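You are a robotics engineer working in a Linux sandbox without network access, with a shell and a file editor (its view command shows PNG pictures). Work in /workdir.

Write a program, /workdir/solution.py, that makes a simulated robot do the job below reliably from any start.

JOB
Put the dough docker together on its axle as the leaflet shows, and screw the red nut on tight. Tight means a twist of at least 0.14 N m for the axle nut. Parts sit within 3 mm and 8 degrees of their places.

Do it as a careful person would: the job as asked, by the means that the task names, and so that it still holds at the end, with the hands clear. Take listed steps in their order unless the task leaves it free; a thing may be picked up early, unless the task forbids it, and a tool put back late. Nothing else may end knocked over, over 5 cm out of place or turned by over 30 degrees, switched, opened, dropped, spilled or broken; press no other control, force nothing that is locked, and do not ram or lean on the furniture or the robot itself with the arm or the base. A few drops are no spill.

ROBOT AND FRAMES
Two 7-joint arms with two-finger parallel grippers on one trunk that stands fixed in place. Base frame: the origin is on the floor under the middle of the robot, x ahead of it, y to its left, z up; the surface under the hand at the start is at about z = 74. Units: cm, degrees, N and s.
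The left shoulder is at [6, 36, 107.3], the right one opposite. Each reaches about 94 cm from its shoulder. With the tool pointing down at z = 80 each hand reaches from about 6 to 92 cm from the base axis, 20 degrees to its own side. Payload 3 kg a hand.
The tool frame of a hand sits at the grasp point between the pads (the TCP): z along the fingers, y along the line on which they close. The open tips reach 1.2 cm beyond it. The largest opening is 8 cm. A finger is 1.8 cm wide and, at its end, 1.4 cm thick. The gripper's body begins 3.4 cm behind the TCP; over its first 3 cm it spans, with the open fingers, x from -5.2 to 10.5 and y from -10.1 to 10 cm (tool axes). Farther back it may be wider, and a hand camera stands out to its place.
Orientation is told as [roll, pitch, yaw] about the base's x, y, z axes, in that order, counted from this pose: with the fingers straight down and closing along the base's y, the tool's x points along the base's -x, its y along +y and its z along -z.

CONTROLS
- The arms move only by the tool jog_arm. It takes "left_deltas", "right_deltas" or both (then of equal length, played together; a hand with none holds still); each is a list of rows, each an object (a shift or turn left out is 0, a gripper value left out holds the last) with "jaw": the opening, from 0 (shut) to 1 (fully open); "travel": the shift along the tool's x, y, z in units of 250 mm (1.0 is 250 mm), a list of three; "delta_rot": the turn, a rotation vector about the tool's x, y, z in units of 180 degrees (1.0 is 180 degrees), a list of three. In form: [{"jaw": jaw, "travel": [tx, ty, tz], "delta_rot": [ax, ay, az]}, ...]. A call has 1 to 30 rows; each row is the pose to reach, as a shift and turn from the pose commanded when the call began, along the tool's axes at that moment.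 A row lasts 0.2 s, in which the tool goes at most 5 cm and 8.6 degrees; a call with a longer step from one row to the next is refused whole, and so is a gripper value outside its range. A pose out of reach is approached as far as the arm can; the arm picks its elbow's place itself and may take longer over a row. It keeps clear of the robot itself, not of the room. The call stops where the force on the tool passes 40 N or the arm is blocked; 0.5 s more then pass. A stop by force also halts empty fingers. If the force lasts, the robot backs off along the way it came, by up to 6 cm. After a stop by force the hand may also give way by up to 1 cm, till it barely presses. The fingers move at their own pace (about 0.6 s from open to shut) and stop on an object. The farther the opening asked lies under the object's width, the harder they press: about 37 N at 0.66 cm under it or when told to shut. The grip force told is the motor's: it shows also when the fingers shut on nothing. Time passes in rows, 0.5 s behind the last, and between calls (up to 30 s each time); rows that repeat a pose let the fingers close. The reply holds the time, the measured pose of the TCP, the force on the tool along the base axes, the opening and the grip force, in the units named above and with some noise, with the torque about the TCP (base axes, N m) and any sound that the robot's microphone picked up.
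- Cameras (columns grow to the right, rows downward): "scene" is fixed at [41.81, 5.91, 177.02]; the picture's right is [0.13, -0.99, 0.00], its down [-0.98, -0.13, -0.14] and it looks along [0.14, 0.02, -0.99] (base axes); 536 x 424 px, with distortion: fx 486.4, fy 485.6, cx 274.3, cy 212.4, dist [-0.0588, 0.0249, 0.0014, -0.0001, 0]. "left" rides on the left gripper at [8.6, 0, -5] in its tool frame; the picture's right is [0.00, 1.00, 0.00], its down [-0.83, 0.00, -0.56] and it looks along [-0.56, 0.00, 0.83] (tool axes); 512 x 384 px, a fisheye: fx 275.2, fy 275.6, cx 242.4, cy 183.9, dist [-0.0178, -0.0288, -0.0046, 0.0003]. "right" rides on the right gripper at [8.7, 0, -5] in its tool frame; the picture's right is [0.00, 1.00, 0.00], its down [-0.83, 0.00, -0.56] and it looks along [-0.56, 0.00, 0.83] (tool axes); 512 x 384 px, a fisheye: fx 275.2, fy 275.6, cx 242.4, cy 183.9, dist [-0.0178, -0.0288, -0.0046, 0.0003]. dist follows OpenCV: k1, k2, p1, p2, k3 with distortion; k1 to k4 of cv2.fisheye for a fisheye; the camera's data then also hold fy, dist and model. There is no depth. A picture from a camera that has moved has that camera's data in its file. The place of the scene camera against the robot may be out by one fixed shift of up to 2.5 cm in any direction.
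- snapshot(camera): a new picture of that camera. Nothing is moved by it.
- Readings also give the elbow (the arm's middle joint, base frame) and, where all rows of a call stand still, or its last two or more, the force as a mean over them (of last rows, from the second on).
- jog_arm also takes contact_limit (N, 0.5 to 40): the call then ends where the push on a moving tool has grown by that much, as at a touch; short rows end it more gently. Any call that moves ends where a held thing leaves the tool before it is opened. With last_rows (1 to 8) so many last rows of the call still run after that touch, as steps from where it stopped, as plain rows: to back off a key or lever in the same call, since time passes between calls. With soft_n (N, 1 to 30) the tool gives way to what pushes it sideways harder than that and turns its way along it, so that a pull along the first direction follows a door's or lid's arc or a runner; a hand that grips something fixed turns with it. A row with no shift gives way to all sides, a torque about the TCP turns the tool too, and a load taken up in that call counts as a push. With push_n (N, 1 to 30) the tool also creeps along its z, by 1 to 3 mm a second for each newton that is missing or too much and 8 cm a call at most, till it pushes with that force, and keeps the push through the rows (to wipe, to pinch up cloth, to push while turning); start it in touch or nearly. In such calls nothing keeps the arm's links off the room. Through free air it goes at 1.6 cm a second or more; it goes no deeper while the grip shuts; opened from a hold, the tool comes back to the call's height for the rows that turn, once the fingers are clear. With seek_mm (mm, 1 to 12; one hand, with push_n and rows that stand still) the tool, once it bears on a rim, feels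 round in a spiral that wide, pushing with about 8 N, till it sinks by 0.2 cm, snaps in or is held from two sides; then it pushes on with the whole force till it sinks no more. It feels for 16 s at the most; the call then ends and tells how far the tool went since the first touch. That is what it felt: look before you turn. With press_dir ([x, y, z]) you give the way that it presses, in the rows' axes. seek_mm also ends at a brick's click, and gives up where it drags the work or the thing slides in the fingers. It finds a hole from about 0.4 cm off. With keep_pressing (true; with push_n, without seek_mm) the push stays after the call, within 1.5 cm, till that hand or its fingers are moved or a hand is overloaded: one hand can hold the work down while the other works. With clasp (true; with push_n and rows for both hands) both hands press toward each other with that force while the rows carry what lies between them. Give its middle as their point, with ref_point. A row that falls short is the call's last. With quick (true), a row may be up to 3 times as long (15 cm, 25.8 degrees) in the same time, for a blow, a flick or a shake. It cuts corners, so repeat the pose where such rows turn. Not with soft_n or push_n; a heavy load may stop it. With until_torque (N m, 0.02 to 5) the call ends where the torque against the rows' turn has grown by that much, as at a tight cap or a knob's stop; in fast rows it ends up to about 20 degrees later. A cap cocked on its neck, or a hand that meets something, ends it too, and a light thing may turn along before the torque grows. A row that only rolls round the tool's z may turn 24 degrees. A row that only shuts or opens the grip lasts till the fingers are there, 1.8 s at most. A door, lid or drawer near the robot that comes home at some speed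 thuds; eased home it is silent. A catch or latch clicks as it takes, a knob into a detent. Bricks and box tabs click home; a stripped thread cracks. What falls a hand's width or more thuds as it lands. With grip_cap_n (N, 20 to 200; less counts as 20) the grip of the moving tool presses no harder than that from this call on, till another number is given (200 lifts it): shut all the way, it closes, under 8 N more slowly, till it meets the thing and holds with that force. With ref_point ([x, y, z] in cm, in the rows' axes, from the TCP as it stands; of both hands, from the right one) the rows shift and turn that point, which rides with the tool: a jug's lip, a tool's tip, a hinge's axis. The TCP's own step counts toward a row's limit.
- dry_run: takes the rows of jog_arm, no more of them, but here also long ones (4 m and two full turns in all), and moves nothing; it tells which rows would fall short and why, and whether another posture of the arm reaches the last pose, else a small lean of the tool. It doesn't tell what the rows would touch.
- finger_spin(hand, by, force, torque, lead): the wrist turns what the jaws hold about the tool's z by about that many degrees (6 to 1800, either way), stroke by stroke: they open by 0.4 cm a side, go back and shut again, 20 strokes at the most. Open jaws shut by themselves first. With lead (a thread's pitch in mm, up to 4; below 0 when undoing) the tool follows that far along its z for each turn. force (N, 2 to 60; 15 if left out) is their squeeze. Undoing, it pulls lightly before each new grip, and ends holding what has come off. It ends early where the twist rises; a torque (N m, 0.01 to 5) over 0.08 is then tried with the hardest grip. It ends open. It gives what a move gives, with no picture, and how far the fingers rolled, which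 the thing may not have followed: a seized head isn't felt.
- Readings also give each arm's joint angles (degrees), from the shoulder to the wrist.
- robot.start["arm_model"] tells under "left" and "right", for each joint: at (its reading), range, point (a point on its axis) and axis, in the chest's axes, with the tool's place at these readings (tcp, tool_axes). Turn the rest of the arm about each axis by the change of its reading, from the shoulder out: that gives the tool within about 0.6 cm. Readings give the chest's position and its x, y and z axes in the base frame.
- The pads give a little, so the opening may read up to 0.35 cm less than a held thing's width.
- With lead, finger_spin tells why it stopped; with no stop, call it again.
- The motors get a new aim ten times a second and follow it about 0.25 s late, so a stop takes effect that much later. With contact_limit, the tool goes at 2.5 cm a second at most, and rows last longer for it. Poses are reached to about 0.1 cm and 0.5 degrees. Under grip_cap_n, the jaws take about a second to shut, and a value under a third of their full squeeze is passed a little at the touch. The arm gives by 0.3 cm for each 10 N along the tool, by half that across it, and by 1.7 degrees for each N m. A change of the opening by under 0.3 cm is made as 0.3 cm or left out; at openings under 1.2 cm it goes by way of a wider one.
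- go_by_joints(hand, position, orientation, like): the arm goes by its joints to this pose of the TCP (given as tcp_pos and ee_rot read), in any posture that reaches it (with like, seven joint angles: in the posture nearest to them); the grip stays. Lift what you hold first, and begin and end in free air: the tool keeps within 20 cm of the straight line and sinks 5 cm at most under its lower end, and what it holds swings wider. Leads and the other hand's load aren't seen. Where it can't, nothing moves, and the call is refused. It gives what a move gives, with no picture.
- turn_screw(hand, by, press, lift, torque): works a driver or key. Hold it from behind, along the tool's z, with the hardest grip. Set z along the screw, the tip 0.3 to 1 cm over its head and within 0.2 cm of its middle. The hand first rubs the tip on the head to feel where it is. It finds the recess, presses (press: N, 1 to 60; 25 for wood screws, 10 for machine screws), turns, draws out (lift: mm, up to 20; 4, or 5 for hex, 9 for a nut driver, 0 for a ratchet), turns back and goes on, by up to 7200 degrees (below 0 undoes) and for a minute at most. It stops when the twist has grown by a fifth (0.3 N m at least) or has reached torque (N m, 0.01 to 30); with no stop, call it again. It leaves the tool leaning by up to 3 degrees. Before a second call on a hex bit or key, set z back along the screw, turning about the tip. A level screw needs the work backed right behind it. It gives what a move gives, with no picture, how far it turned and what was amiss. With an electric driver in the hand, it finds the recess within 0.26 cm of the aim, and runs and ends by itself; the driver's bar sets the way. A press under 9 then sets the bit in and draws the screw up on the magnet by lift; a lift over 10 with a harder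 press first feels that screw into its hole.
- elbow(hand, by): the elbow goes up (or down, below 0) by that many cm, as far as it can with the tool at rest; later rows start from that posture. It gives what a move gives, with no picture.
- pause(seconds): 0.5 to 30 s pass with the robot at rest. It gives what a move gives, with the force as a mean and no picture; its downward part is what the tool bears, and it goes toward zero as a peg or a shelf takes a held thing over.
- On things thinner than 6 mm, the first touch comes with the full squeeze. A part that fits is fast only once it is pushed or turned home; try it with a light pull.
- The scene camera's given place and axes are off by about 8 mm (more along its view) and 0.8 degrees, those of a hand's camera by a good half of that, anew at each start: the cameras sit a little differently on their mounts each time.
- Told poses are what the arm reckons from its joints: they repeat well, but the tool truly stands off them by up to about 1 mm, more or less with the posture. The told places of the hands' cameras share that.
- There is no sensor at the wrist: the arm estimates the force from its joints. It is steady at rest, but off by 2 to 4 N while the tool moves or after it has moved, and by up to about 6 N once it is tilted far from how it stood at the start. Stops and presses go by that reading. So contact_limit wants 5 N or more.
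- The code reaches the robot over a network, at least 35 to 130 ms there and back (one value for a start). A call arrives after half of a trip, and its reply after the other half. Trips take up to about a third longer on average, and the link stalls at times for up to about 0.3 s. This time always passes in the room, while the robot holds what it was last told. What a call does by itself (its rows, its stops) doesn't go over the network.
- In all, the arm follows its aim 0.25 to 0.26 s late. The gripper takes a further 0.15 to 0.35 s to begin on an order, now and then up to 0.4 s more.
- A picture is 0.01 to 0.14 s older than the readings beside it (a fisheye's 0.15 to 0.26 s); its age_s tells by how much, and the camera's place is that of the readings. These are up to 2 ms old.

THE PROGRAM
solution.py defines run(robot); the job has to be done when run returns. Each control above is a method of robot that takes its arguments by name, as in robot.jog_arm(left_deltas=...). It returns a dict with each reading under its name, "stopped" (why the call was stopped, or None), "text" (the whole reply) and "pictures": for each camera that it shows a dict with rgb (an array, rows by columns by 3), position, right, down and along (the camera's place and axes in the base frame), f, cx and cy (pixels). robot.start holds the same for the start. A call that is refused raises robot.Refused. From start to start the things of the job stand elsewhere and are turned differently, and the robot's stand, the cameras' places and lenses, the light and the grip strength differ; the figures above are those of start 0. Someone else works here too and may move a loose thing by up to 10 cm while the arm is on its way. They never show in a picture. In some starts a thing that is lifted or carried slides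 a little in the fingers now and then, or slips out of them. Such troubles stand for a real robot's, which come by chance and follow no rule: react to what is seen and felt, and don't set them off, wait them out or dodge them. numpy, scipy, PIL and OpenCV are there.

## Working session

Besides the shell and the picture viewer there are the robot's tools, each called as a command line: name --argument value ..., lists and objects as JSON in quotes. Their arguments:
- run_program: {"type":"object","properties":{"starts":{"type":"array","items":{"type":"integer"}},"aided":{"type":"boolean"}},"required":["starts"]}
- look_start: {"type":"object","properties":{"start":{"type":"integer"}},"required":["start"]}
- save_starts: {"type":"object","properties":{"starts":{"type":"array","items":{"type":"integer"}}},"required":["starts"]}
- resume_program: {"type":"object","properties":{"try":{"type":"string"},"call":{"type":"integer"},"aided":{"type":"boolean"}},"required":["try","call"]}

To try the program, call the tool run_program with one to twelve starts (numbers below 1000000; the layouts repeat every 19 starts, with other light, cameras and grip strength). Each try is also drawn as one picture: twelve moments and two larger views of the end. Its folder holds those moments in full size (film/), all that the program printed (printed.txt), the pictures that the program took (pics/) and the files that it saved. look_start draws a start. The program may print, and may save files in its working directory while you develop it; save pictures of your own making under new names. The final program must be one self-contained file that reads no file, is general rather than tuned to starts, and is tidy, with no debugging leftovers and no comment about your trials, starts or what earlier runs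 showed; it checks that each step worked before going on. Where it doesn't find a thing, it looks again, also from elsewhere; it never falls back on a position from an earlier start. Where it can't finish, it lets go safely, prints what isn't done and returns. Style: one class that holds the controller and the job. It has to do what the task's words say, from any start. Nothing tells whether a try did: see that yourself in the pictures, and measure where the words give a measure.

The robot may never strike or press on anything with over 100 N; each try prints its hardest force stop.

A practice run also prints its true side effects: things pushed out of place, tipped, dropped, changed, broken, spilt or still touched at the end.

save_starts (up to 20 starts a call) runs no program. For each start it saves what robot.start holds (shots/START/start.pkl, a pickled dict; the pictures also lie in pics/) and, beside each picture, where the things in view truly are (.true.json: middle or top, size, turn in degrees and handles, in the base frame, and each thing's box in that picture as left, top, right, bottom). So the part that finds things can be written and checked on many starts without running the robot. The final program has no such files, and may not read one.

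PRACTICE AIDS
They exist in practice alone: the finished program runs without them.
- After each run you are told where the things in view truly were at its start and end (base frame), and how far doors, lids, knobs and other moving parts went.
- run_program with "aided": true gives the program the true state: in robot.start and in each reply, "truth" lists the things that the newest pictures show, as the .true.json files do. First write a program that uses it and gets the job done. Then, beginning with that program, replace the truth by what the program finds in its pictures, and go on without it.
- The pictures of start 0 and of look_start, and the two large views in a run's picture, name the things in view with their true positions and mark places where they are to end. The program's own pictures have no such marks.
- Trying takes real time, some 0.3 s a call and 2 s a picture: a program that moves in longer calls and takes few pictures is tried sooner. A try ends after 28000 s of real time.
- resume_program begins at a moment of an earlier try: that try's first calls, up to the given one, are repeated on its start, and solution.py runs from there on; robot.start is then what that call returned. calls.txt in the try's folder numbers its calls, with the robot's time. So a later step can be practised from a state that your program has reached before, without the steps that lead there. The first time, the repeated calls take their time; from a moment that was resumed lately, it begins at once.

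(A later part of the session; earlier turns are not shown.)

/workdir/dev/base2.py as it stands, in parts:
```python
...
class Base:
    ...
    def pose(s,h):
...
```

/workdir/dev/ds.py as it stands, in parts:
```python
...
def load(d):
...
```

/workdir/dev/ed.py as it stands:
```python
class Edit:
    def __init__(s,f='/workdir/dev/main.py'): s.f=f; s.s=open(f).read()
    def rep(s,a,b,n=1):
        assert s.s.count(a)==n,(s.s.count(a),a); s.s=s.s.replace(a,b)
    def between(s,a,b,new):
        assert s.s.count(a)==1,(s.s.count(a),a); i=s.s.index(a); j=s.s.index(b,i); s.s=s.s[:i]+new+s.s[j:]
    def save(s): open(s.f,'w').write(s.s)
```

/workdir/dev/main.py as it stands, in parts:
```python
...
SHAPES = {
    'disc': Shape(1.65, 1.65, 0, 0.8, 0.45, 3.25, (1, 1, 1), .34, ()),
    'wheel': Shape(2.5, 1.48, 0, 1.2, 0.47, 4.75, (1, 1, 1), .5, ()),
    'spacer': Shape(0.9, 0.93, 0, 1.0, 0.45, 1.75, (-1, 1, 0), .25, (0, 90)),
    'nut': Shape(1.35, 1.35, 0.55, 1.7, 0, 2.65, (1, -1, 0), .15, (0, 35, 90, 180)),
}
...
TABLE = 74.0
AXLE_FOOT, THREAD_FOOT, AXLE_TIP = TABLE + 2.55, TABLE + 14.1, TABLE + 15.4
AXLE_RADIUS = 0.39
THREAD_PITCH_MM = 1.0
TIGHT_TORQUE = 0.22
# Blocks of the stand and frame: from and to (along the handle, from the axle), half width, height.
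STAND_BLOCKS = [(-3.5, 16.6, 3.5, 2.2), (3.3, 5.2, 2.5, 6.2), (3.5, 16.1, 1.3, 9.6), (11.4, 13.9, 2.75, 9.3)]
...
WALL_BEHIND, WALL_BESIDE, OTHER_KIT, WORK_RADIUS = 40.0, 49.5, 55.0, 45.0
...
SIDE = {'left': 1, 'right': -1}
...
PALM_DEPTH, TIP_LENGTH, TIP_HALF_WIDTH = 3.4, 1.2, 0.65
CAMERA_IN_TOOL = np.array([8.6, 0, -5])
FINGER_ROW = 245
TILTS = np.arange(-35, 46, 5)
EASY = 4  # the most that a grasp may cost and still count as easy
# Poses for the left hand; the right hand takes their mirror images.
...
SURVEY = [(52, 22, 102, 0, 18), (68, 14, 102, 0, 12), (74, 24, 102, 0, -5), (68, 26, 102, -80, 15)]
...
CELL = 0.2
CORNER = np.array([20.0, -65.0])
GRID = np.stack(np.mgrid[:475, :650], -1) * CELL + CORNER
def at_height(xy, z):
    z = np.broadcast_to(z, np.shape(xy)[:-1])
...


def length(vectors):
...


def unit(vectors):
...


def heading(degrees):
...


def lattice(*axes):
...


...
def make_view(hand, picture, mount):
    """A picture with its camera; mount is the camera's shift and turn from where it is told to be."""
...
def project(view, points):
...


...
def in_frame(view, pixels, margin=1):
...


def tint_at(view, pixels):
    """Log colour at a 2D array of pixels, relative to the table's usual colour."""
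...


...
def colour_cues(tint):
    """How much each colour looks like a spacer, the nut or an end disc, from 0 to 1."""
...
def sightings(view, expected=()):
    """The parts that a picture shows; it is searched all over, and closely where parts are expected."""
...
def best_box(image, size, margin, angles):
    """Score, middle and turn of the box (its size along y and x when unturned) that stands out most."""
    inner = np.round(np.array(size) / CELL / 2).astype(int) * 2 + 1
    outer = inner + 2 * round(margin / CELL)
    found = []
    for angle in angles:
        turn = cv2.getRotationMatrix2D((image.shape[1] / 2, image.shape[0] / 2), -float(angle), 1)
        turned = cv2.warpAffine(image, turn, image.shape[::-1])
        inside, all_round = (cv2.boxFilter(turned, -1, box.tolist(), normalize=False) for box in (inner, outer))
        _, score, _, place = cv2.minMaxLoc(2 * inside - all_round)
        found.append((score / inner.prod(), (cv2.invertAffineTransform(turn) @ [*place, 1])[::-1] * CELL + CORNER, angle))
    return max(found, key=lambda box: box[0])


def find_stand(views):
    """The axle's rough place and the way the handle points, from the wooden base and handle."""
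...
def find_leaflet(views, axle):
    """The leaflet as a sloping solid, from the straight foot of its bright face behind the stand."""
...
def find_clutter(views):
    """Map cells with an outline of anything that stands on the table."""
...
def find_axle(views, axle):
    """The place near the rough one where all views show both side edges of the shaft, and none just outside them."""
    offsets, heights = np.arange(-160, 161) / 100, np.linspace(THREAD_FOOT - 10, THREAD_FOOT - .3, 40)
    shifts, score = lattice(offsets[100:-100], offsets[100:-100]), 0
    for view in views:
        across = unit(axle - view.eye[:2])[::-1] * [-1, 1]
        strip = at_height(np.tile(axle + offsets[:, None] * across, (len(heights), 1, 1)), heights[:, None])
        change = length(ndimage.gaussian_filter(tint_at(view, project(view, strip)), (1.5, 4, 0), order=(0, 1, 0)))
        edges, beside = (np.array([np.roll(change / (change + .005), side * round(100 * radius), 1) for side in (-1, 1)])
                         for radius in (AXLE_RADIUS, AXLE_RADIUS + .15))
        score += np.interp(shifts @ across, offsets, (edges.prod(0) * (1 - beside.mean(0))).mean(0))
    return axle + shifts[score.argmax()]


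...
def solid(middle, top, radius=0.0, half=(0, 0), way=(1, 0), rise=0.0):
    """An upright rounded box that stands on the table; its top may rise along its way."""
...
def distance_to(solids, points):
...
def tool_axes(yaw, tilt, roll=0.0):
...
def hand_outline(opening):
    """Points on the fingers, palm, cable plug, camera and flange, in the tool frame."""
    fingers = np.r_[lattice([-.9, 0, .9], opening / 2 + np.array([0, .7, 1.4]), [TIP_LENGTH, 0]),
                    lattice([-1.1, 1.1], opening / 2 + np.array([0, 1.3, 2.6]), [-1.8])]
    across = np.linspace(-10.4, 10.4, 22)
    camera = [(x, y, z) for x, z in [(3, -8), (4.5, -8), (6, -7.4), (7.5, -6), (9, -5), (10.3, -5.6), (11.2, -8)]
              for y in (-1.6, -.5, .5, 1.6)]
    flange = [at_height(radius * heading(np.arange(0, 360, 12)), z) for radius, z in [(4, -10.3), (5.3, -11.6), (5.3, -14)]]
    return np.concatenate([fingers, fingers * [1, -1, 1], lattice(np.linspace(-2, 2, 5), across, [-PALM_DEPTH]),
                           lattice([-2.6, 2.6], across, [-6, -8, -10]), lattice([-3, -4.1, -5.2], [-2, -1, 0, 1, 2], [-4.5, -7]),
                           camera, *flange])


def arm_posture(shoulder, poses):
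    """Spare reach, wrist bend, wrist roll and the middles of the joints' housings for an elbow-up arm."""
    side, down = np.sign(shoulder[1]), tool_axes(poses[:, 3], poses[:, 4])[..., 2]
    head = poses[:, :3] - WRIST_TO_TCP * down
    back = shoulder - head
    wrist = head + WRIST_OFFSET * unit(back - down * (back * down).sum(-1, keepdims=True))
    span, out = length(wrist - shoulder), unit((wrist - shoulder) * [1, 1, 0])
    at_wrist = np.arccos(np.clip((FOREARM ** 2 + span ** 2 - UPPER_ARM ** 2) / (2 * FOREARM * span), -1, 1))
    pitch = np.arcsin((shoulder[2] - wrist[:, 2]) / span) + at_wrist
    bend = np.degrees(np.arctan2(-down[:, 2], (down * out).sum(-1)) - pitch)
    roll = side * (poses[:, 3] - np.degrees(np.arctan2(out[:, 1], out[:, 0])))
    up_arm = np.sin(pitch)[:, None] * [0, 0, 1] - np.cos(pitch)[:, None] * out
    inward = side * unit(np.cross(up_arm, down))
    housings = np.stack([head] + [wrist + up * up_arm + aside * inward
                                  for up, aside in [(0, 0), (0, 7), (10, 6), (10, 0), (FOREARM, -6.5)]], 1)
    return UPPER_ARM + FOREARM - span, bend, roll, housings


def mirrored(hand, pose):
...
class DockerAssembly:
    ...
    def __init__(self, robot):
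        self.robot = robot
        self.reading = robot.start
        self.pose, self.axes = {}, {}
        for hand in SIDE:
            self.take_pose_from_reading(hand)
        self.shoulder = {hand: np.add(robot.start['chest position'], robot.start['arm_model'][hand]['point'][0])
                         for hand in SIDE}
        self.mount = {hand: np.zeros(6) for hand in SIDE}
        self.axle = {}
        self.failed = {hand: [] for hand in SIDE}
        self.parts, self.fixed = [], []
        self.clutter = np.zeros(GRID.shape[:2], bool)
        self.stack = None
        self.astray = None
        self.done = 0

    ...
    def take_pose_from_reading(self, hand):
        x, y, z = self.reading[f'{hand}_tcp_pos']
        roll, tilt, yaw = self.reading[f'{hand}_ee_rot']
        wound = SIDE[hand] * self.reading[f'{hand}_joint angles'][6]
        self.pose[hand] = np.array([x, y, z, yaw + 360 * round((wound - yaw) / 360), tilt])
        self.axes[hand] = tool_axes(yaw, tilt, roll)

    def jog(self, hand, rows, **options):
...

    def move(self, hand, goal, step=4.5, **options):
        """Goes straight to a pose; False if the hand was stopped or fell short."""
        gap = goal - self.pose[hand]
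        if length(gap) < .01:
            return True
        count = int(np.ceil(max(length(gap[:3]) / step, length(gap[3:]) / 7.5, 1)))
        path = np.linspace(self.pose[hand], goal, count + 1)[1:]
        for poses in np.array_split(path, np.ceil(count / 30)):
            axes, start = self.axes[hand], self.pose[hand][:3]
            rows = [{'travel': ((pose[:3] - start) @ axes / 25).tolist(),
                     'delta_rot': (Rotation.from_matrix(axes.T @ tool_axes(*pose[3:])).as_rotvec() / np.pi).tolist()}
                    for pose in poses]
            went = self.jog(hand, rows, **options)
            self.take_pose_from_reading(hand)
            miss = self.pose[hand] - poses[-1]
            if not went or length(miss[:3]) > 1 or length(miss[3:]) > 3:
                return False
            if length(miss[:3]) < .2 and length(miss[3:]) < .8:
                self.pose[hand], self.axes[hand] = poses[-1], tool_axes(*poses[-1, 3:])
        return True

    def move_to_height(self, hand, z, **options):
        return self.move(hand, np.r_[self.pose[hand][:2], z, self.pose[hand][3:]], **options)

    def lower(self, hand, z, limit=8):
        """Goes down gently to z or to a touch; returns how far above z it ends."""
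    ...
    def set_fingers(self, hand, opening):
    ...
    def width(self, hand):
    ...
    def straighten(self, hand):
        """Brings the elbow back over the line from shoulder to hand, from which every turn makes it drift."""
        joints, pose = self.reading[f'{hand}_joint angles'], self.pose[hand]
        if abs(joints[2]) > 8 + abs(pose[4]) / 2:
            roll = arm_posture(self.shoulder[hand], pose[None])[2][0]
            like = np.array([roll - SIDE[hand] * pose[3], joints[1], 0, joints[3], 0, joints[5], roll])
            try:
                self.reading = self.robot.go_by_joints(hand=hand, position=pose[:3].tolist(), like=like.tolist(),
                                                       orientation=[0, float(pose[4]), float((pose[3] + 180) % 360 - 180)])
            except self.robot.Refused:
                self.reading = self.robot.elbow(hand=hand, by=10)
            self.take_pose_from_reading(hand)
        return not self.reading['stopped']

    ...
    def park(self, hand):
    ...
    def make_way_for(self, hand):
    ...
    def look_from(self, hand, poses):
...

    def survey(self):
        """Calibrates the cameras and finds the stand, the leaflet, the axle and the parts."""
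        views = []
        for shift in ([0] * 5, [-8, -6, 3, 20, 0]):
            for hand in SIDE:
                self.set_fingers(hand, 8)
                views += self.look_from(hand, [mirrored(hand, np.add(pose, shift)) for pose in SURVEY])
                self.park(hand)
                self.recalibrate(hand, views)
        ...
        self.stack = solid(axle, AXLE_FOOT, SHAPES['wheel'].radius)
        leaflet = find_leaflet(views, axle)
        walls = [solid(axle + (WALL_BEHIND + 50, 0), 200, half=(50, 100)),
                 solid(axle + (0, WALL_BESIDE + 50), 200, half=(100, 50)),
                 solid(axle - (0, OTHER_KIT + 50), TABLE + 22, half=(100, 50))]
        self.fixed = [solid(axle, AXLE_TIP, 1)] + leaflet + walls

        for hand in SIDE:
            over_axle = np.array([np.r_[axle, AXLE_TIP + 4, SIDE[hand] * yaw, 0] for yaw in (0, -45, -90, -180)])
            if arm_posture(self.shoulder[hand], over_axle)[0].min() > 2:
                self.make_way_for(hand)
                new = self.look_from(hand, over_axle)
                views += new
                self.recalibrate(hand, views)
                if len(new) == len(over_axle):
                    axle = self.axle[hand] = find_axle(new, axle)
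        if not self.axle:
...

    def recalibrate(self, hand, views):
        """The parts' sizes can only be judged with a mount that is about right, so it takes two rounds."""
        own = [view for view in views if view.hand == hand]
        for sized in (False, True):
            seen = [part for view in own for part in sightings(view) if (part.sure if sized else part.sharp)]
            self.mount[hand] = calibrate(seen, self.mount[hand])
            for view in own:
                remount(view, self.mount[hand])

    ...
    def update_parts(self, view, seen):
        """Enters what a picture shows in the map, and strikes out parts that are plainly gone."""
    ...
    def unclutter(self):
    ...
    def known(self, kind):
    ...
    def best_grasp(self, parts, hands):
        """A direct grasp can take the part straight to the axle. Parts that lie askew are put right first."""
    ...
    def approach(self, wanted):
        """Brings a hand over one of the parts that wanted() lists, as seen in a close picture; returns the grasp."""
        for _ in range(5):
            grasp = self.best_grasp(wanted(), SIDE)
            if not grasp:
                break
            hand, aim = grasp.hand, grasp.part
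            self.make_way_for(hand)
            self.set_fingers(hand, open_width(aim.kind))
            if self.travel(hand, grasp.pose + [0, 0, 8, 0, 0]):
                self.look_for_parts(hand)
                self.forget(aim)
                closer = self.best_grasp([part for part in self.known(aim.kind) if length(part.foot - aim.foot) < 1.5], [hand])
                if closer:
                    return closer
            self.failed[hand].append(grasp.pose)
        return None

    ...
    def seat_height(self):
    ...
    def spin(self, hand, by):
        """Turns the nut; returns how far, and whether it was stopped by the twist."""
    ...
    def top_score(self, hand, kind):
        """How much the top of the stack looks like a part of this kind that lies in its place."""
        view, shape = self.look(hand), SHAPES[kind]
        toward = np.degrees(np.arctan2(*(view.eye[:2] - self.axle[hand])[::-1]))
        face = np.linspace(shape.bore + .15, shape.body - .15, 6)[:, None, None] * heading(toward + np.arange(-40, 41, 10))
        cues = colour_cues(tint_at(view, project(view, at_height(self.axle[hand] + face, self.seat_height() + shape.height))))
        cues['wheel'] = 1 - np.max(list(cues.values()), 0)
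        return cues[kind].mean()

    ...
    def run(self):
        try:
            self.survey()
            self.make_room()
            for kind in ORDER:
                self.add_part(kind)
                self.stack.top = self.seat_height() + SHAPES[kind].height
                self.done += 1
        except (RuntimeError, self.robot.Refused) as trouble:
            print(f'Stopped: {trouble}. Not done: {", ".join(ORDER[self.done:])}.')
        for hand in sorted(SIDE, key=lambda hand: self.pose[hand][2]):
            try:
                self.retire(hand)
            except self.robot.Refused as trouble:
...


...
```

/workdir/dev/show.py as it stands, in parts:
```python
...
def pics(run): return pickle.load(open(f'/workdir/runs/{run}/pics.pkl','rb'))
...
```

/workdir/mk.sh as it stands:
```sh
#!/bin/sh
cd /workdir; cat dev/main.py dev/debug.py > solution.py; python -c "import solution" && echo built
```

```bash
cd /workdir && export OMP_NUM_THREADS=1 OPENBLAS_NUM_THREADS=1; python - <<'EOF'
import sys,pickle,glob
sys.path.insert(0,'dev')
from main import *
# redraw the leaflet face from the best hand-camera pictures of a run
best=[]
for run in ['runs/027_start100','runs/027_start219']:
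    P=pickle.load(open(run+'/pics.pkl','rb'))
    L=[t for p in P for t in (p[3] or []) if 'leaflet' in t['name']][0]
    c=np.array(L['centre']); w=heading(L['yaw']+90); side=np.array([-w[1],w[0]])
    u,v=np.meshgrid(np.linspace(21,-21,1400),np.linspace(1,0,1090))
    pts=np.dstack([c[0]+u*side[0]+(v-.5)*19.3*w[0],c[1]+u*side[1]+(v-.5)*19.3*w[1],74.3+v*26.3])
    out=np.zeros((*u.shape,3),np.uint8); q=np.zeros(u.shape)
    for n,h,pic,*_ in P:
        vw=make_view(h,pic,np.zeros(6)); px=project(vw,pts[::10,::10])
        if in_frame(vw,px).mean()<.05: continue
        px=project(vw,pts); d=pts-vw.eye; nrm=np.r_[-w*26.3,19.3]/32.6
        qq=in_frame(vw,px)*abs(unit(d)@nrm)/length(d)**2
        im=cv2.remap(vw.rgb,np.float32(px),None,cv2.INTER_CUBIC); m=qq>q; out[m]=im[m]; q[m]=qq[m]
    best.append(out)
cv2.imwrite('tmp/a.png',best[0][...,::-1])
EOF
```

```text
(no output)
```

View /workdir/tmp/a.png

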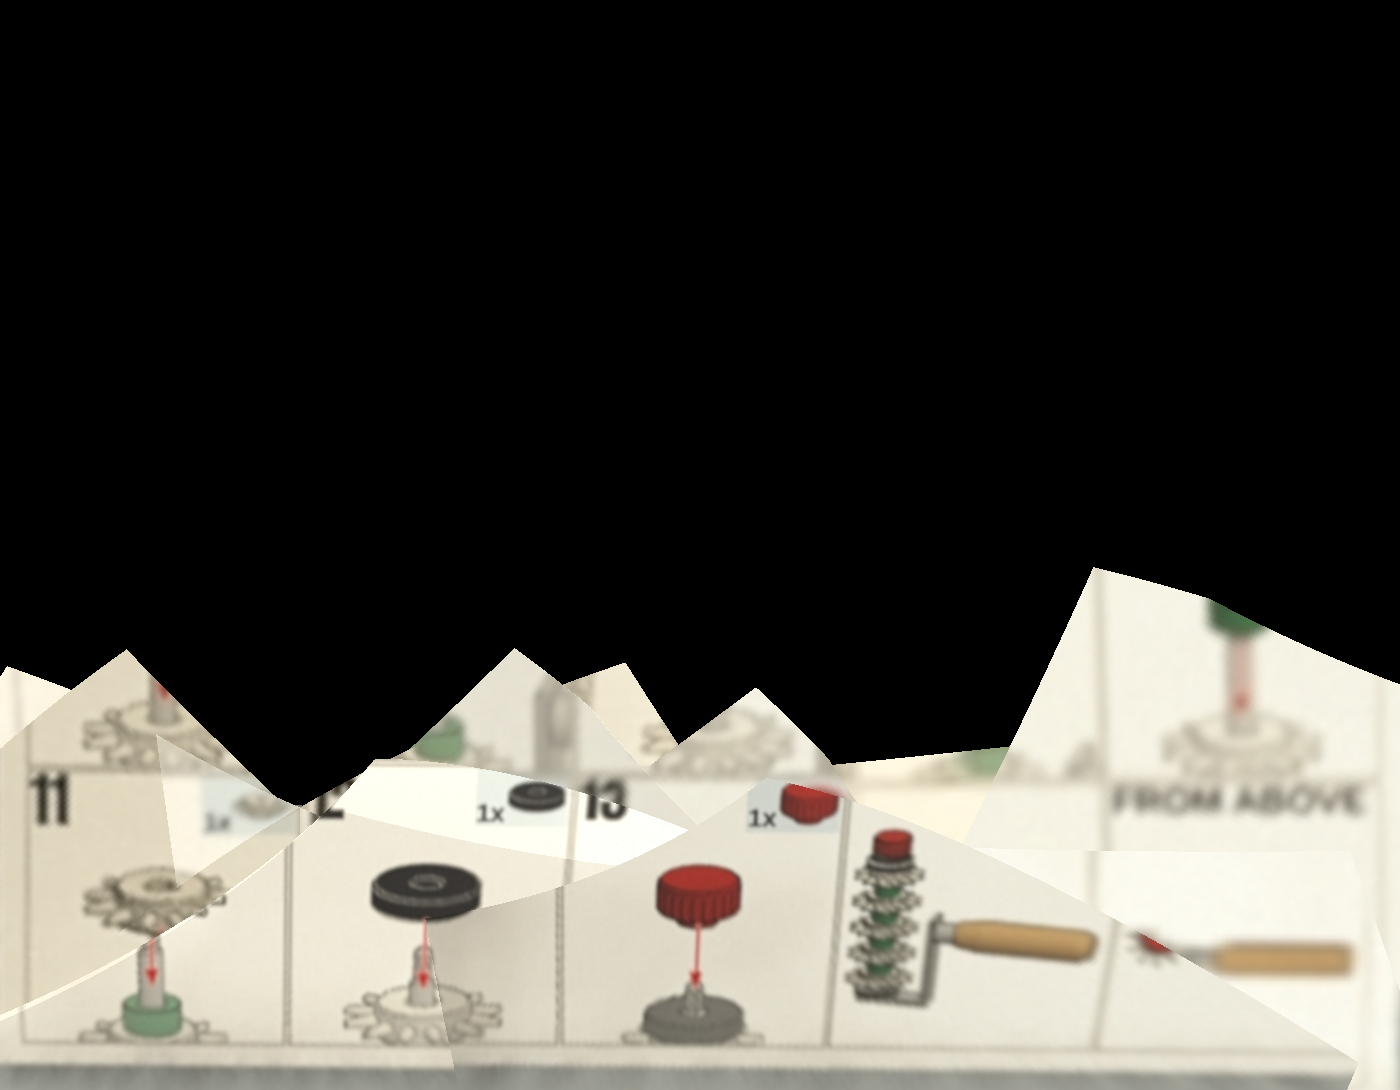

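```bash
cd /workdir && export OMP_NUM_THREADS=1 OPENBLAS_NUM_THREADS=1; tail -22 runs/027_start96/log.txt | cut -c1-200; grep -n "finger_spin" runs/027_start96/calls.txt | head -2; python - <<'EOF'
import pickle
R=pickle.load(open('runs/027_start96/readings.pkl','rb'))
for n,name,hand,kw,r in R:
    if name=='finger_spin': print(n,{k:v for k,v in r.items() if k not in('truth','text') and 'left_' not in k and 'right_' not in k}, r[f'{hand}_tcp_pos'],r[f'{hand}_ee_rot'])
EOF
sed -n '533,540p' runs/027_start96/calls.txt | cut -c1-150
```

```text
 525   704.8     = lower left 75.45 -> 0.00
 527   707.3     = holds left -> True 2.67
 527   707.3     = holds left -> True 2.67
 527   707.3   < pick True
 533   714.0   = holds left -> True 2.67
 533   714.0   > screw_on left
 535   715.1     HELD axle nut centre-tcp [-0.06  0.02 -0.6 ] tilt 0 w 2.67
 537   719.2     ! jog_arm left row 10 (left hand): the force on the tool changed by as much as was asked pos [63.35 0.94 90.38] w 2.67 {}
 537   719.2     = lower left 89.85 6 -> 0.53
 538   736.4     ! jog_arm left  pos [63.81 1.67 90.44] w 2.67 {'the left tool went since the first touch': [0.45, 0.73, 0.05]}
 539   738.0     = feel_for_axle left -> -0.10
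 542   783.4     = spin left 720 -> [720.00 False]
 544   834.8     = spin left 720 -> [720.00 False]
 546   894.0     ! finger_spin left the twist at the wrist rose to the torque asked for pos [63.38 0.92 90.02] w 4.18 {'fingers rolled': 679.0, 'strokes': 6}
 546   894.0     = spin left 720 -> [679.00 True]
 548   906.7     ! finger_spin left the twist at the wrist rose to the torque asked for pos [63.40 1.00 90.10] w 4.21 {'fingers rolled': 2.0, 'strokes': 2}
 548   906.7     = spin left 720 -> [2.00 True]
 549   907.5   < screw_on True
 561   921.4   = top_score left nut -> 1.00
 561   921.4 = holds left -> False 4.21
 568   929.3 = holds right -> False 6.21
 568   929.3 cpu 71.38
542:542 783.4 s finger_spin
544:544 834.8 s finger_spin
542 {'stopped': None, 'time': 783.4, 'chest position': [-0.01, -0.01, 107.31], 'chest axes': [[1.0, 0.0, 0.0], [0.0, 1.0, 0.0], [0.0, 0.0, 1.0]], 'fingers rolled': 720.0, 'strokes': 5} [63.34, 1.06, 89.5] [0.5, -0.6, 179.9]
544 {'stopped': None, 'time': 834.8, 'chest position': [-0.01, -0.01, 107.31], 'chest axes': [[1.0, 0.0, 0.0], [0.0, 1.0, 0.0], [0.0, 0.0, 1.0]], 'fingers rolled': 720.0, 'strokes': 5} [63.32, 0.94, 90.03] [-0.1, -0.1, -180.0]
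546 {'stopped': 'the twist at the wrist rose to the torque asked for', 'time': 894.0, 'chest position': [-0.01, -0.01, 107.31], 'chest axes': [[1.0, 0.0, 0.0], [0.0, 1.0, 0.0], [0.0, 0.0, 1.0]], 'fingers rolled': 679.0, 'strokes': 6} [63.38, 0.92, 90.02] [-0.2, -0.8, -122.0]
548 {'stopped': 'the twist at the wrist rose to the torque asked for', 'time': 906.7, 'chest position': [-0.01, -0.01, 107.31], 'chest axes': [[1.0, 0.0, 0.0], [0.0, 1.0, 0.0], [0.0, 0.0, 1.0]], 'fingers rolled': 2.0, 'strokes': 2} [63.4, 1.0, 90.1] [0.0, -0.1, -126.8]
533 714.0 s jog_arm
534 715.1 s pause
535 715.2 s snapshot
536 716.5 s jog_arm
537 719.2 s jog_arm
538 736.4 s jog_arm
539 738.0 s jog_arm
540 739.6 s jog_arm
```

```bash
cd /workdir && cat > dev/x6.py <<'EOF'


# ======== cocked nut experiment ========
class Cocked(DockerAssembly):
    def nut(self):
        T = self.robot.snapshot(camera='left')['truth']
        return [(t['centre'], t['tilt']) for t in T if t['name'] == 'axle nut']
    def run(self):
        h = 'left'; A = self.pose[h][:2].copy(); self.axle[h] = A; self.done = 11
        for tilt in (TILT,):
            back = tool_axes(0, tilt)[:, 2] * -1.45
            self.move(h, np.r_[A + back[:2], 93.4, 0, tilt])
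            print('lower', self.lower(h, 89.85, 6), self.nut())
            for k in range(3):
                self.reading = self.robot.finger_spin(hand=h, by=360, force=15, torque=TIGHT_TORQUE, lead=THREAD_PITCH_MM)
                self.take_pose_from_reading(h)
                print('tilted', self.reading['fingers rolled'], self.reading['stopped'], self.reading.get('heard'), self.pose[h], self.nut())
                if self.reading['stopped']: break
            for k in range(5):
                print('straight', self.spin(h, 720), self.reading.get('heard'), self.nut())
                if self.reading['stopped']: break
            print('undo', self.spin(h, -360), self.nut(), self.width(h))
TILT = 12
DockerAssembly = Cocked
EOF
cat dev/main.py dev/debug.py dev/x6.py > solution.py; python -c "import solution"
```

```text
(no output)
```

resume_program --try "runs/027_start96" --call 533 --aided true

```text
start 96: the program ran to its end; ended at 742 s after 7 calls; force stops 0; side effects: dd frame is still touched; picture: runs/030_start96/film.png
truly, at the start (base frame, cm): end disc middle [43.6, -0.9, 74.4], turned -177.0 degrees; pin wheel middle [60.7, 32.3, 74.6], turned -173.0 degrees; wheel spacer middle [71.6, -17.0, 74.5], turned 122.0 degrees; pin wheel middle [65.8, 9.7, 74.6], turned 141.0 degrees; wheel spacer middle [68.9, -2.0, 74.5], turned 13.0 degrees; pin wheel middle [46.6, 14.2, 74.6], turned 87.0 degrees; wheel spacer middle [76.4, -9.2, 74.5], turned 68.0 degrees; pin wheel middle [50.7, -8.6, 74.6], turned -10.0 degrees; wheel spacer middle [57.1, -25.3, 74.5], turned -80.0 degrees; pin wheel middle [75.9, 7.1, 74.6], turned 2.0 degrees; end disc middle [63.8, 20.2, 74.4], turned 74.0 degrees; axle nut middle [54.5,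 9.6, 74.9], turned -41.0 degrees; docker frame middle [63.3, -6.3, 82.8], turned -90.0 degrees; stone spring middle [55.3, -36.5, 74.8], turned -90.0 degrees; crank washer middle [62.3, -36.5, 74.2], turned -90.0 degrees; bed stone middle [55.3, -43.5, 74.8], turned -90.0 degrees
truly, at the end (base frame, cm): end disc middle [63.4, 1.0, 77.0], turned 132.0 degrees; pin wheel middle [63.4, 1.0, 78.0], turned -169.0 degrees; pin wheel middle [63.4, 1.0, 86.7], turned 103.0 degrees; pin wheel middle [63.4, 1.0, 84.5], turned 133.0 degrees; wheel spacer middle [63.4, 1.0, 85.6], turned 88.0 degrees; pin wheel middle [63.4, 1.0, 80.2], turned -47.0 degrees; pin wheel middle [63.4, 1.0, 82.3], turned 13.0 degrees; end disc middle [63.4, 1.0, 87.7], turned 101.0 degrees; axle nut middle [73.5, -36.5, 75.0], turned -97.0 degrees; docker frame middle [63.3, -6.3, 82.8], turned -90.0 degrees; dough docker leaflet middle [90.2, -2.3, 87.3], turned -90.0 degrees; stone spring middle [55.3, -36.5, 74.8], turned -90.0 degrees; stone casing middle [63.8, -43.5, 76.6], turned -90.0 degrees; bed stone middle [55.3, -43.5, 74.8], turned -90.0 degrees; crank washer middle [62.3, -36.5, 74.2], turned -90.0 degrees; crank nut middle [69.9, -36.3, 74.9], turned -94.0 degrees
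lower 0.710000000000008 [([63.5, 0.9, 90.0], 12)]
tilted 240.0 the grip shut on nothing thud [ 63.68   1.    90.39 -60.3    6.4 ] [([73.5, -36.5, 75.0], 35)]
 "solution.py", line 530, in move
    went = self.jog(hand, rows, **options)
  File "solution.py", line 515, in jog
    self.reading = self.robot.jog_arm(**{f'{hand}_deltas': rows}, **options)
                   ~~~~~~~~~~~~~~~~~~^^^^^^^^^^^^^^^^^^^^^^^^^^^^^^^^^^^^^^^
  File "solution.py", line 1056, in call
    r = getattr(self._r, name)(**kw)
           ~~~~~~~~~~~~^^
Refused: row 1 steps farther than a row can; nothing moved
```

```bash
cd /workdir && python - <<'EOF'
import sys; sys.path.insert(0,'dev')
from ed import Edit
e=Edit()
a=open('dev/main.py').read()
i=a.index('    def move(self'); j=a.index('    def move_to_height')
e.rep(a[i:j],'''    def move(self, hand, goal, step=4.5, **options):
        """Goes straight to a pose, shedding any roll; False if the hand was stopped or fell short."""
        start = np.r_[self.pose[hand], self.roll[hand]]
        gap = np.r_[goal, 0] - start
        if length(gap) < .01:
            return True
        count = int(np.ceil(max(length(gap[:3]) / step, length(gap[3:]) / 7.5)))
        path, axes = np.linspace(start, start + gap, count + 1)[1:MOST_ROWS + 1], tool_axes(*start[3:])
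        rows = [{'travel': ((pose - start)[:3] @ axes / 25).tolist(),
                 'delta_rot': (Rotation.from_matrix(axes.T @ tool_axes(*pose[3:])).as_rotvec() / np.pi).tolist()}
                for pose in path]
        went = self.jog(hand, rows, **options)
        self.take_pose_from_reading(hand)
        miss = np.r_[self.pose[hand], self.roll[hand]] - path[-1]
        if not went or length(miss[:3]) > 1 or length(miss[3:]) > 3:
            return False
        if length(miss[:3]) < .2 and length(miss[3:5]) < .8:
            self.pose[hand], self.roll[hand] = path[-1, :5], path[-1, 5]
        return count <= MOST_ROWS or self.move(hand, goal, step, **options)

''')
e.rep("self.pose, self.axes = {}, {}","self.pose, self.roll = {}, {}")
e.rep("""        roll, tilt, yaw = self.reading[f'{hand}_ee_rot']
""","""        self.roll[hand], tilt, yaw = self.reading[f'{hand}_ee_rot']
""")
e.rep("""        self.axes[hand] = tool_axes(yaw, tilt, roll)
""","")
e.rep("FINGER_ROW = 245\n","FINGER_ROW = 245\nMOST_ROWS = 30\n")
e.save()
EOF
grep -n "self.axes" dev/main.py; sed -i 's/^TILT = 12/TILT = 6/' dev/x6.py; cat dev/main.py dev/debug.py dev/x6.py > solution.py; python -c "import solution"
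```

```text
(no output)
```

resume_program --try "runs/027_start96" --call 533 --aided true

```text
start 96: the program ran to its end; ended at 908 s after 19 calls; force stops 0; side effects: none; picture: runs/031_start96/film.png
truly, at the start (base frame, cm): end disc middle [43.6, -0.9, 74.4], turned -177.0 degrees; pin wheel middle [60.7, 32.3, 74.6], turned -173.0 degrees; wheel spacer middle [71.6, -17.0, 74.5], turned 122.0 degrees; pin wheel middle [65.8, 9.7, 74.6], turned 141.0 degrees; wheel spacer middle [68.9, -2.0, 74.5], turned 13.0 degrees; pin wheel middle [46.6, 14.2, 74.6], turned 87.0 degrees; wheel spacer middle [76.4, -9.2, 74.5], turned 68.0 degrees; pin wheel middle [50.7, -8.6, 74.6], turned -10.0 degrees; wheel spacer middle [57.1, -25.3, 74.5], turned -80.0 degrees; pin wheel middle [75.9, 7.1, 74.6], turned 2.0 degrees; end disc middle [63.8, 20.2, 74.4], turned 74.0 degrees; axle nut middle [54.5, 9.6, 74.9], turned -41.0 degrees; docker frame middle [63.3, -6.3, 82.8], turned -90.0 degrees; stone spring middle [55.3, -36.5, 74.8], turned -90.0 degrees; crank washer middle [62.3, -36.5, 74.2], turned -90.0 degrees; bed stone middle [55.3, -43.5, 74.8], turned -90.0 degrees
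truly, at the end (base frame, cm): end disc middle [63.3, 1.0, 77.0], turned 134.0 degrees; pin wheel middle [63.4, 1.0, 78.0], turned -167.0 degrees; pin wheel middle [63.3, 1.0, 86.7], turned 105.0 degrees; pin wheel middle [63.3, 1.0, 84.5], turned 134.0 degrees; wheel spacer middle [63.3, 1.0, 85.6], turned 89.0 degrees; pin wheel middle [63.3, 1.0, 80.2], turned -45.0 degrees; pin wheel middle [63.3, 1.0, 82.3], turned 15.0 degrees; end disc middle [63.3, 1.0, 87.7], turned 102.0 degrees; axle nut middle [63.3, 1.0, 89.1], turned 129.0 degrees; docker frame middle [63.3, -6.4, 82.8], turned -90.0 degrees; dough docker leaflet middle [90.2, -2.3, 87.3], turned -90.0 degrees; stone spring middle [55.3, -36.5, 74.8], turned -90.0 degrees; stone casing middle [63.8, -43.5, 76.6], turned -90.0 degrees; bed stone middle [55.3, -43.5, 74.8], turned -90.0 degrees; crank washer middle [62.3, -36.5, 74.2], turned -90.0 degrees; crank nut middle [70.3, -36.0, 74.9], turned -90.0 degrees
lower 0.6099999999999994 [([63.5, 1.0, 89.9], 6)]
tilted 360.0 None None [  63.4     1.02   90.55 -179.7    -6.  ] [([63.3, 1.0, 89.7], 0)]
tilted 360.0 None None [  63.44    1.02   90.56 -179.6    -5.8 ] [([63.3, 1.0, 89.6], 0)]
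tilted 360.0 None None [  63.49    0.94   90.57 -179.5    -5.9 ] [([63.3, 1.0, 89.5], 0)]
straight (720.0, False) None [([63.3, 1.0, 89.3], 0)]
straight (562.0, True) None [([63.3, 1.0, 89.1], 0)]
undo (-2.0, True) [([63.3, 1.0, 89.1], 0)] 4.18
```

```bash
cd /workdir && python - <<'EOF'
import sys; sys.path.insert(0,'dev')
from ed import Edit
e=Edit()
a=open('dev/main.py').read()
i=a.index('    def survey(self'); j=a.index('    def recalibrate')
e.rep(a[i:j],'''    def find_furniture(self, views):
        """Looks over the table, from elsewhere too if need be; returns the stand's axle and way, and the leaflet."""
        for shift in ([0, 0, 0, 0, 0], [-8, -6, 3, 20, 0], [-4, 4, 5, -30, 0]):
            for hand in SIDE:
                self.set_fingers(hand, 8)
                views += self.look_from(hand, [mirrored(hand, np.add(pose, shift)) for pose in SURVEY])
                self.park(hand)
                self.recalibrate(hand, views)
            stand = find_stand(views)
            leaflet = stand and find_leaflet(views, stand[0])
            if leaflet:
                break
        if not stand:
            raise RuntimeError('the stand with the axle was not found')
        return *stand, leaflet

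    def measure_axle(self, axle, views):
        """Each hand finds the axle with its own camera, so that its own errors cancel; returns the last result."""
        for hand in SIDE:
            poses = np.array([np.r_[axle, OVER_AXLE, SIDE[hand] * yaw, 0] for yaw in (0, -45, -90, -180)])
            if arm_posture(self.shoulder[hand], poses)[0].min() > 2:
                self.make_way_for(hand)
                new = self.look_from(hand, poses)
                views += new
                self.recalibrate(hand, views)
                if len(new) == len(poses):
                    axle = self.axle[hand] = find_axle(new, axle)
        if not self.axle:
            raise RuntimeError('no hand can get over the axle')
        return axle

    def survey(self):
        """Calibrates the cameras and maps the stand, the leaflet, the axle, the parts and all other things."""
        views = []
        axle, way, leaflet = self.find_furniture(views)
        walls = [solid(axle + (WALL_BEHIND + 50, 0), 200, half=(50, 100)),
                 solid(axle + (0, WALL_BESIDE + 50), 200, half=(100, 50)),
                 solid(axle - (0, OTHER_KIT + 50), TABLE + 22, half=(100, 50))]
        self.fixed = [solid(axle, AXLE_TIP, 1)] + leaflet + walls
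        axle = self.measure_axle(axle, views)
        self.stack = solid(axle, AXLE_FOOT, SHAPES['wheel'].radius)
        blocks = [solid(axle + way * (start + end) / 2, TABLE + height, half=((end - start) / 2, half_width), way=way)
                  for start, end, half_width, height in STAND_BLOCKS]
        self.fixed = [solid(axle, AXLE_TIP, AXLE_RADIUS), self.stack] + blocks + leaflet + walls
        for view in views:
            self.update_parts(view, sightings(view))
        floor = at_height(GRID, TABLE)
        self.clutter = find_clutter(views) & (distance_to(blocks, floor) > 8) & (distance_to(leaflet, floor) > 3)
        self.unclutter()

''')
e.save()
a=open('dev/main.py').read()
print(a.count('AXLE_TIP + 4'))
a=a.replace('AXLE_TIP + 4','OVER_AXLE').replace("AXLE_RADIUS = 0.39\n","AXLE_RADIUS = 0.39\nOVER_AXLE = AXLE_TIP + 4  # height at which the hand carries a part over the tip\n")
a=a.replace("except (RuntimeError, self.robot.Refused) as trouble:","except (RuntimeError, ValueError, self.robot.Refused) as trouble:")
open('dev/main.py','w').write(a)
EOF
awk 'length>120{print FILENAME": "FNR": "length}' dev/main.py; python -m pyflakes dev/main.py 2>&1 | head -3; python - <<'EOF'
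import ast,re
s=open('/workdir/dev/main.py').read(); t=ast.parse(s)
names=[n.name for n in ast.walk(t) if isinstance(n,(ast.FunctionDef,ast.ClassDef))]+[x.id for n in t.body if isinstance(n,ast.Assign) for x in ast.walk(n.targets[0]) if isinstance(x,ast.Name)]
print([n for n in names if len(re.findall(r'\b'+n+r'\b',s))<2])
EOF
grep -n "self.stack" dev/main.py | head -30
```

```text
4
dev/main.py: 339: 122
dev/main.py: 390: 121
dev/main.py: 427: 124
dev/main.py: 429: 129
dev/main.py: 567: 123
dev/main.py: 824: 127
dev/main.py: 941: 123
dev/main.py: 942: 126
python3.13: No module named pyflakes
['__init__']
503:        self.stack = None
656:        self.stack = solid(axle, AXLE_FOOT, SHAPES['wheel'].radius)
659:        self.fixed = [solid(axle, AXLE_TIP, AXLE_RADIUS), self.stack] + blocks + leaflet + walls
683:        return (length(part.foot[:2] - self.stack.middle) < WORK_RADIUS
726:        self.astray, axle = kind, self.stack.middle
804:        top, self.stack.top = self.stack.top, THREAD_FOOT
805:        parts = [part for part in self.parts if length(part.foot[:2] - self.stack.middle) < 18
807:        self.stack.top = top
855:        spots = self.stack.middle + lattice(np.arange(-24, 9, 2), np.arange(-26, 27, 2))
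998:            if length(self.pose[hand][:3] - [*self.stack.middle, THREAD_FOOT]) < 2.5:
1010:                self.stack.top = self.seat_height() + SHAPES[kind].height
```

```bash
cd /workdir && python - <<'EOF'
import sys; sys.path.insert(0,'dev')
from ed import Edit
e=Edit()
e.rep("""        found.append((score / inner.prod(), (cv2.invertAffineTransform(turn) @ [*place, 1])[::-1] * CELL + CORNER, angle))
""","""        middle = (cv2.invertAffineTransform(turn) @ [*place, 1])[::-1] * CELL + CORNER
        found.append((score / inner.prod(), middle, angle))
""")
e.rep("""        edges, beside = (np.array([np.roll(change / (change + .005), side * round(100 * radius), 1) for side in (-1, 1)])
""","""        edge = change / (change + .005)
        edges, beside = (np.array([np.roll(edge, side * round(100 * radius), 1) for side in (-1, 1)])
""")
a=open('dev/main.py').read()
i=a.index("    flange = [at_height(radius"); j=a.index("def arm_posture")
e.rep(a[i:j],'''    flange = [at_height(radius * heading(np.arange(0, 360, 12)), z)
              for radius, z in [(4, -10.3), (5.3, -11.6), (5.3, -14)]]
    palm = np.r_[lattice(np.linspace(-2, 2, 5), across, [-PALM_DEPTH]), lattice([-2.6, 2.6], across, [-6, -8, -10])]
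    plug = lattice([-3, -4.1, -5.2], [-2, -1, 0, 1, 2], [-4.5, -7])
    return np.concatenate([fingers, fingers * [1, -1, 1], palm, plug, camera, *flange])


''')
e.rep("""            try:
                self.reading = self.robot.go_by_joints(hand=hand, position=pose[:3].tolist(), like=like.tolist(),
                                                       orientation=[0, float(pose[4]), float((pose[3] + 180) % 360 - 180)])
""","""            orientation = [0, float(pose[4]), float((pose[3] + 180) % 360 - 180)]
            try:
                self.reading = self.robot.go_by_joints(hand=hand, position=pose[:3].tolist(), orientation=orientation,
                                                       like=like.tolist())
""")
e.rep("""                closer = self.best_grasp([part for part in self.known(aim.kind) if length(part.foot - aim.foot) < 1.5], [hand])
""","""                still_there = [part for part in self.known(aim.kind) if length(part.foot - aim.foot) < 1.5]
                closer = self.best_grasp(still_there, [hand])
""")
e.rep("""        face = np.linspace(shape.bore + .15, shape.body - .15, 6)[:, None, None] * heading(toward + np.arange(-40, 41, 10))
        cues = colour_cues(tint_at(view, project(view, at_height(self.axle[hand] + face, self.seat_height() + shape.height))))
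""","""        radii, ways = np.linspace(shape.bore + .15, shape.body - .15, 6), heading(toward + np.arange(-40, 41, 10))
        face = at_height(self.axle[hand] + radii[:, None, None] * ways, self.seat_height() + shape.height)
        cues = colour_cues(tint_at(view, project(view, face)))
""")
e.save()
EOF
awk 'length>120{print FILENAME": "FNR": "length}' dev/main.py; cp dev/main.py dev/main_v5.py; ./mk.sh
```

```text
built
```

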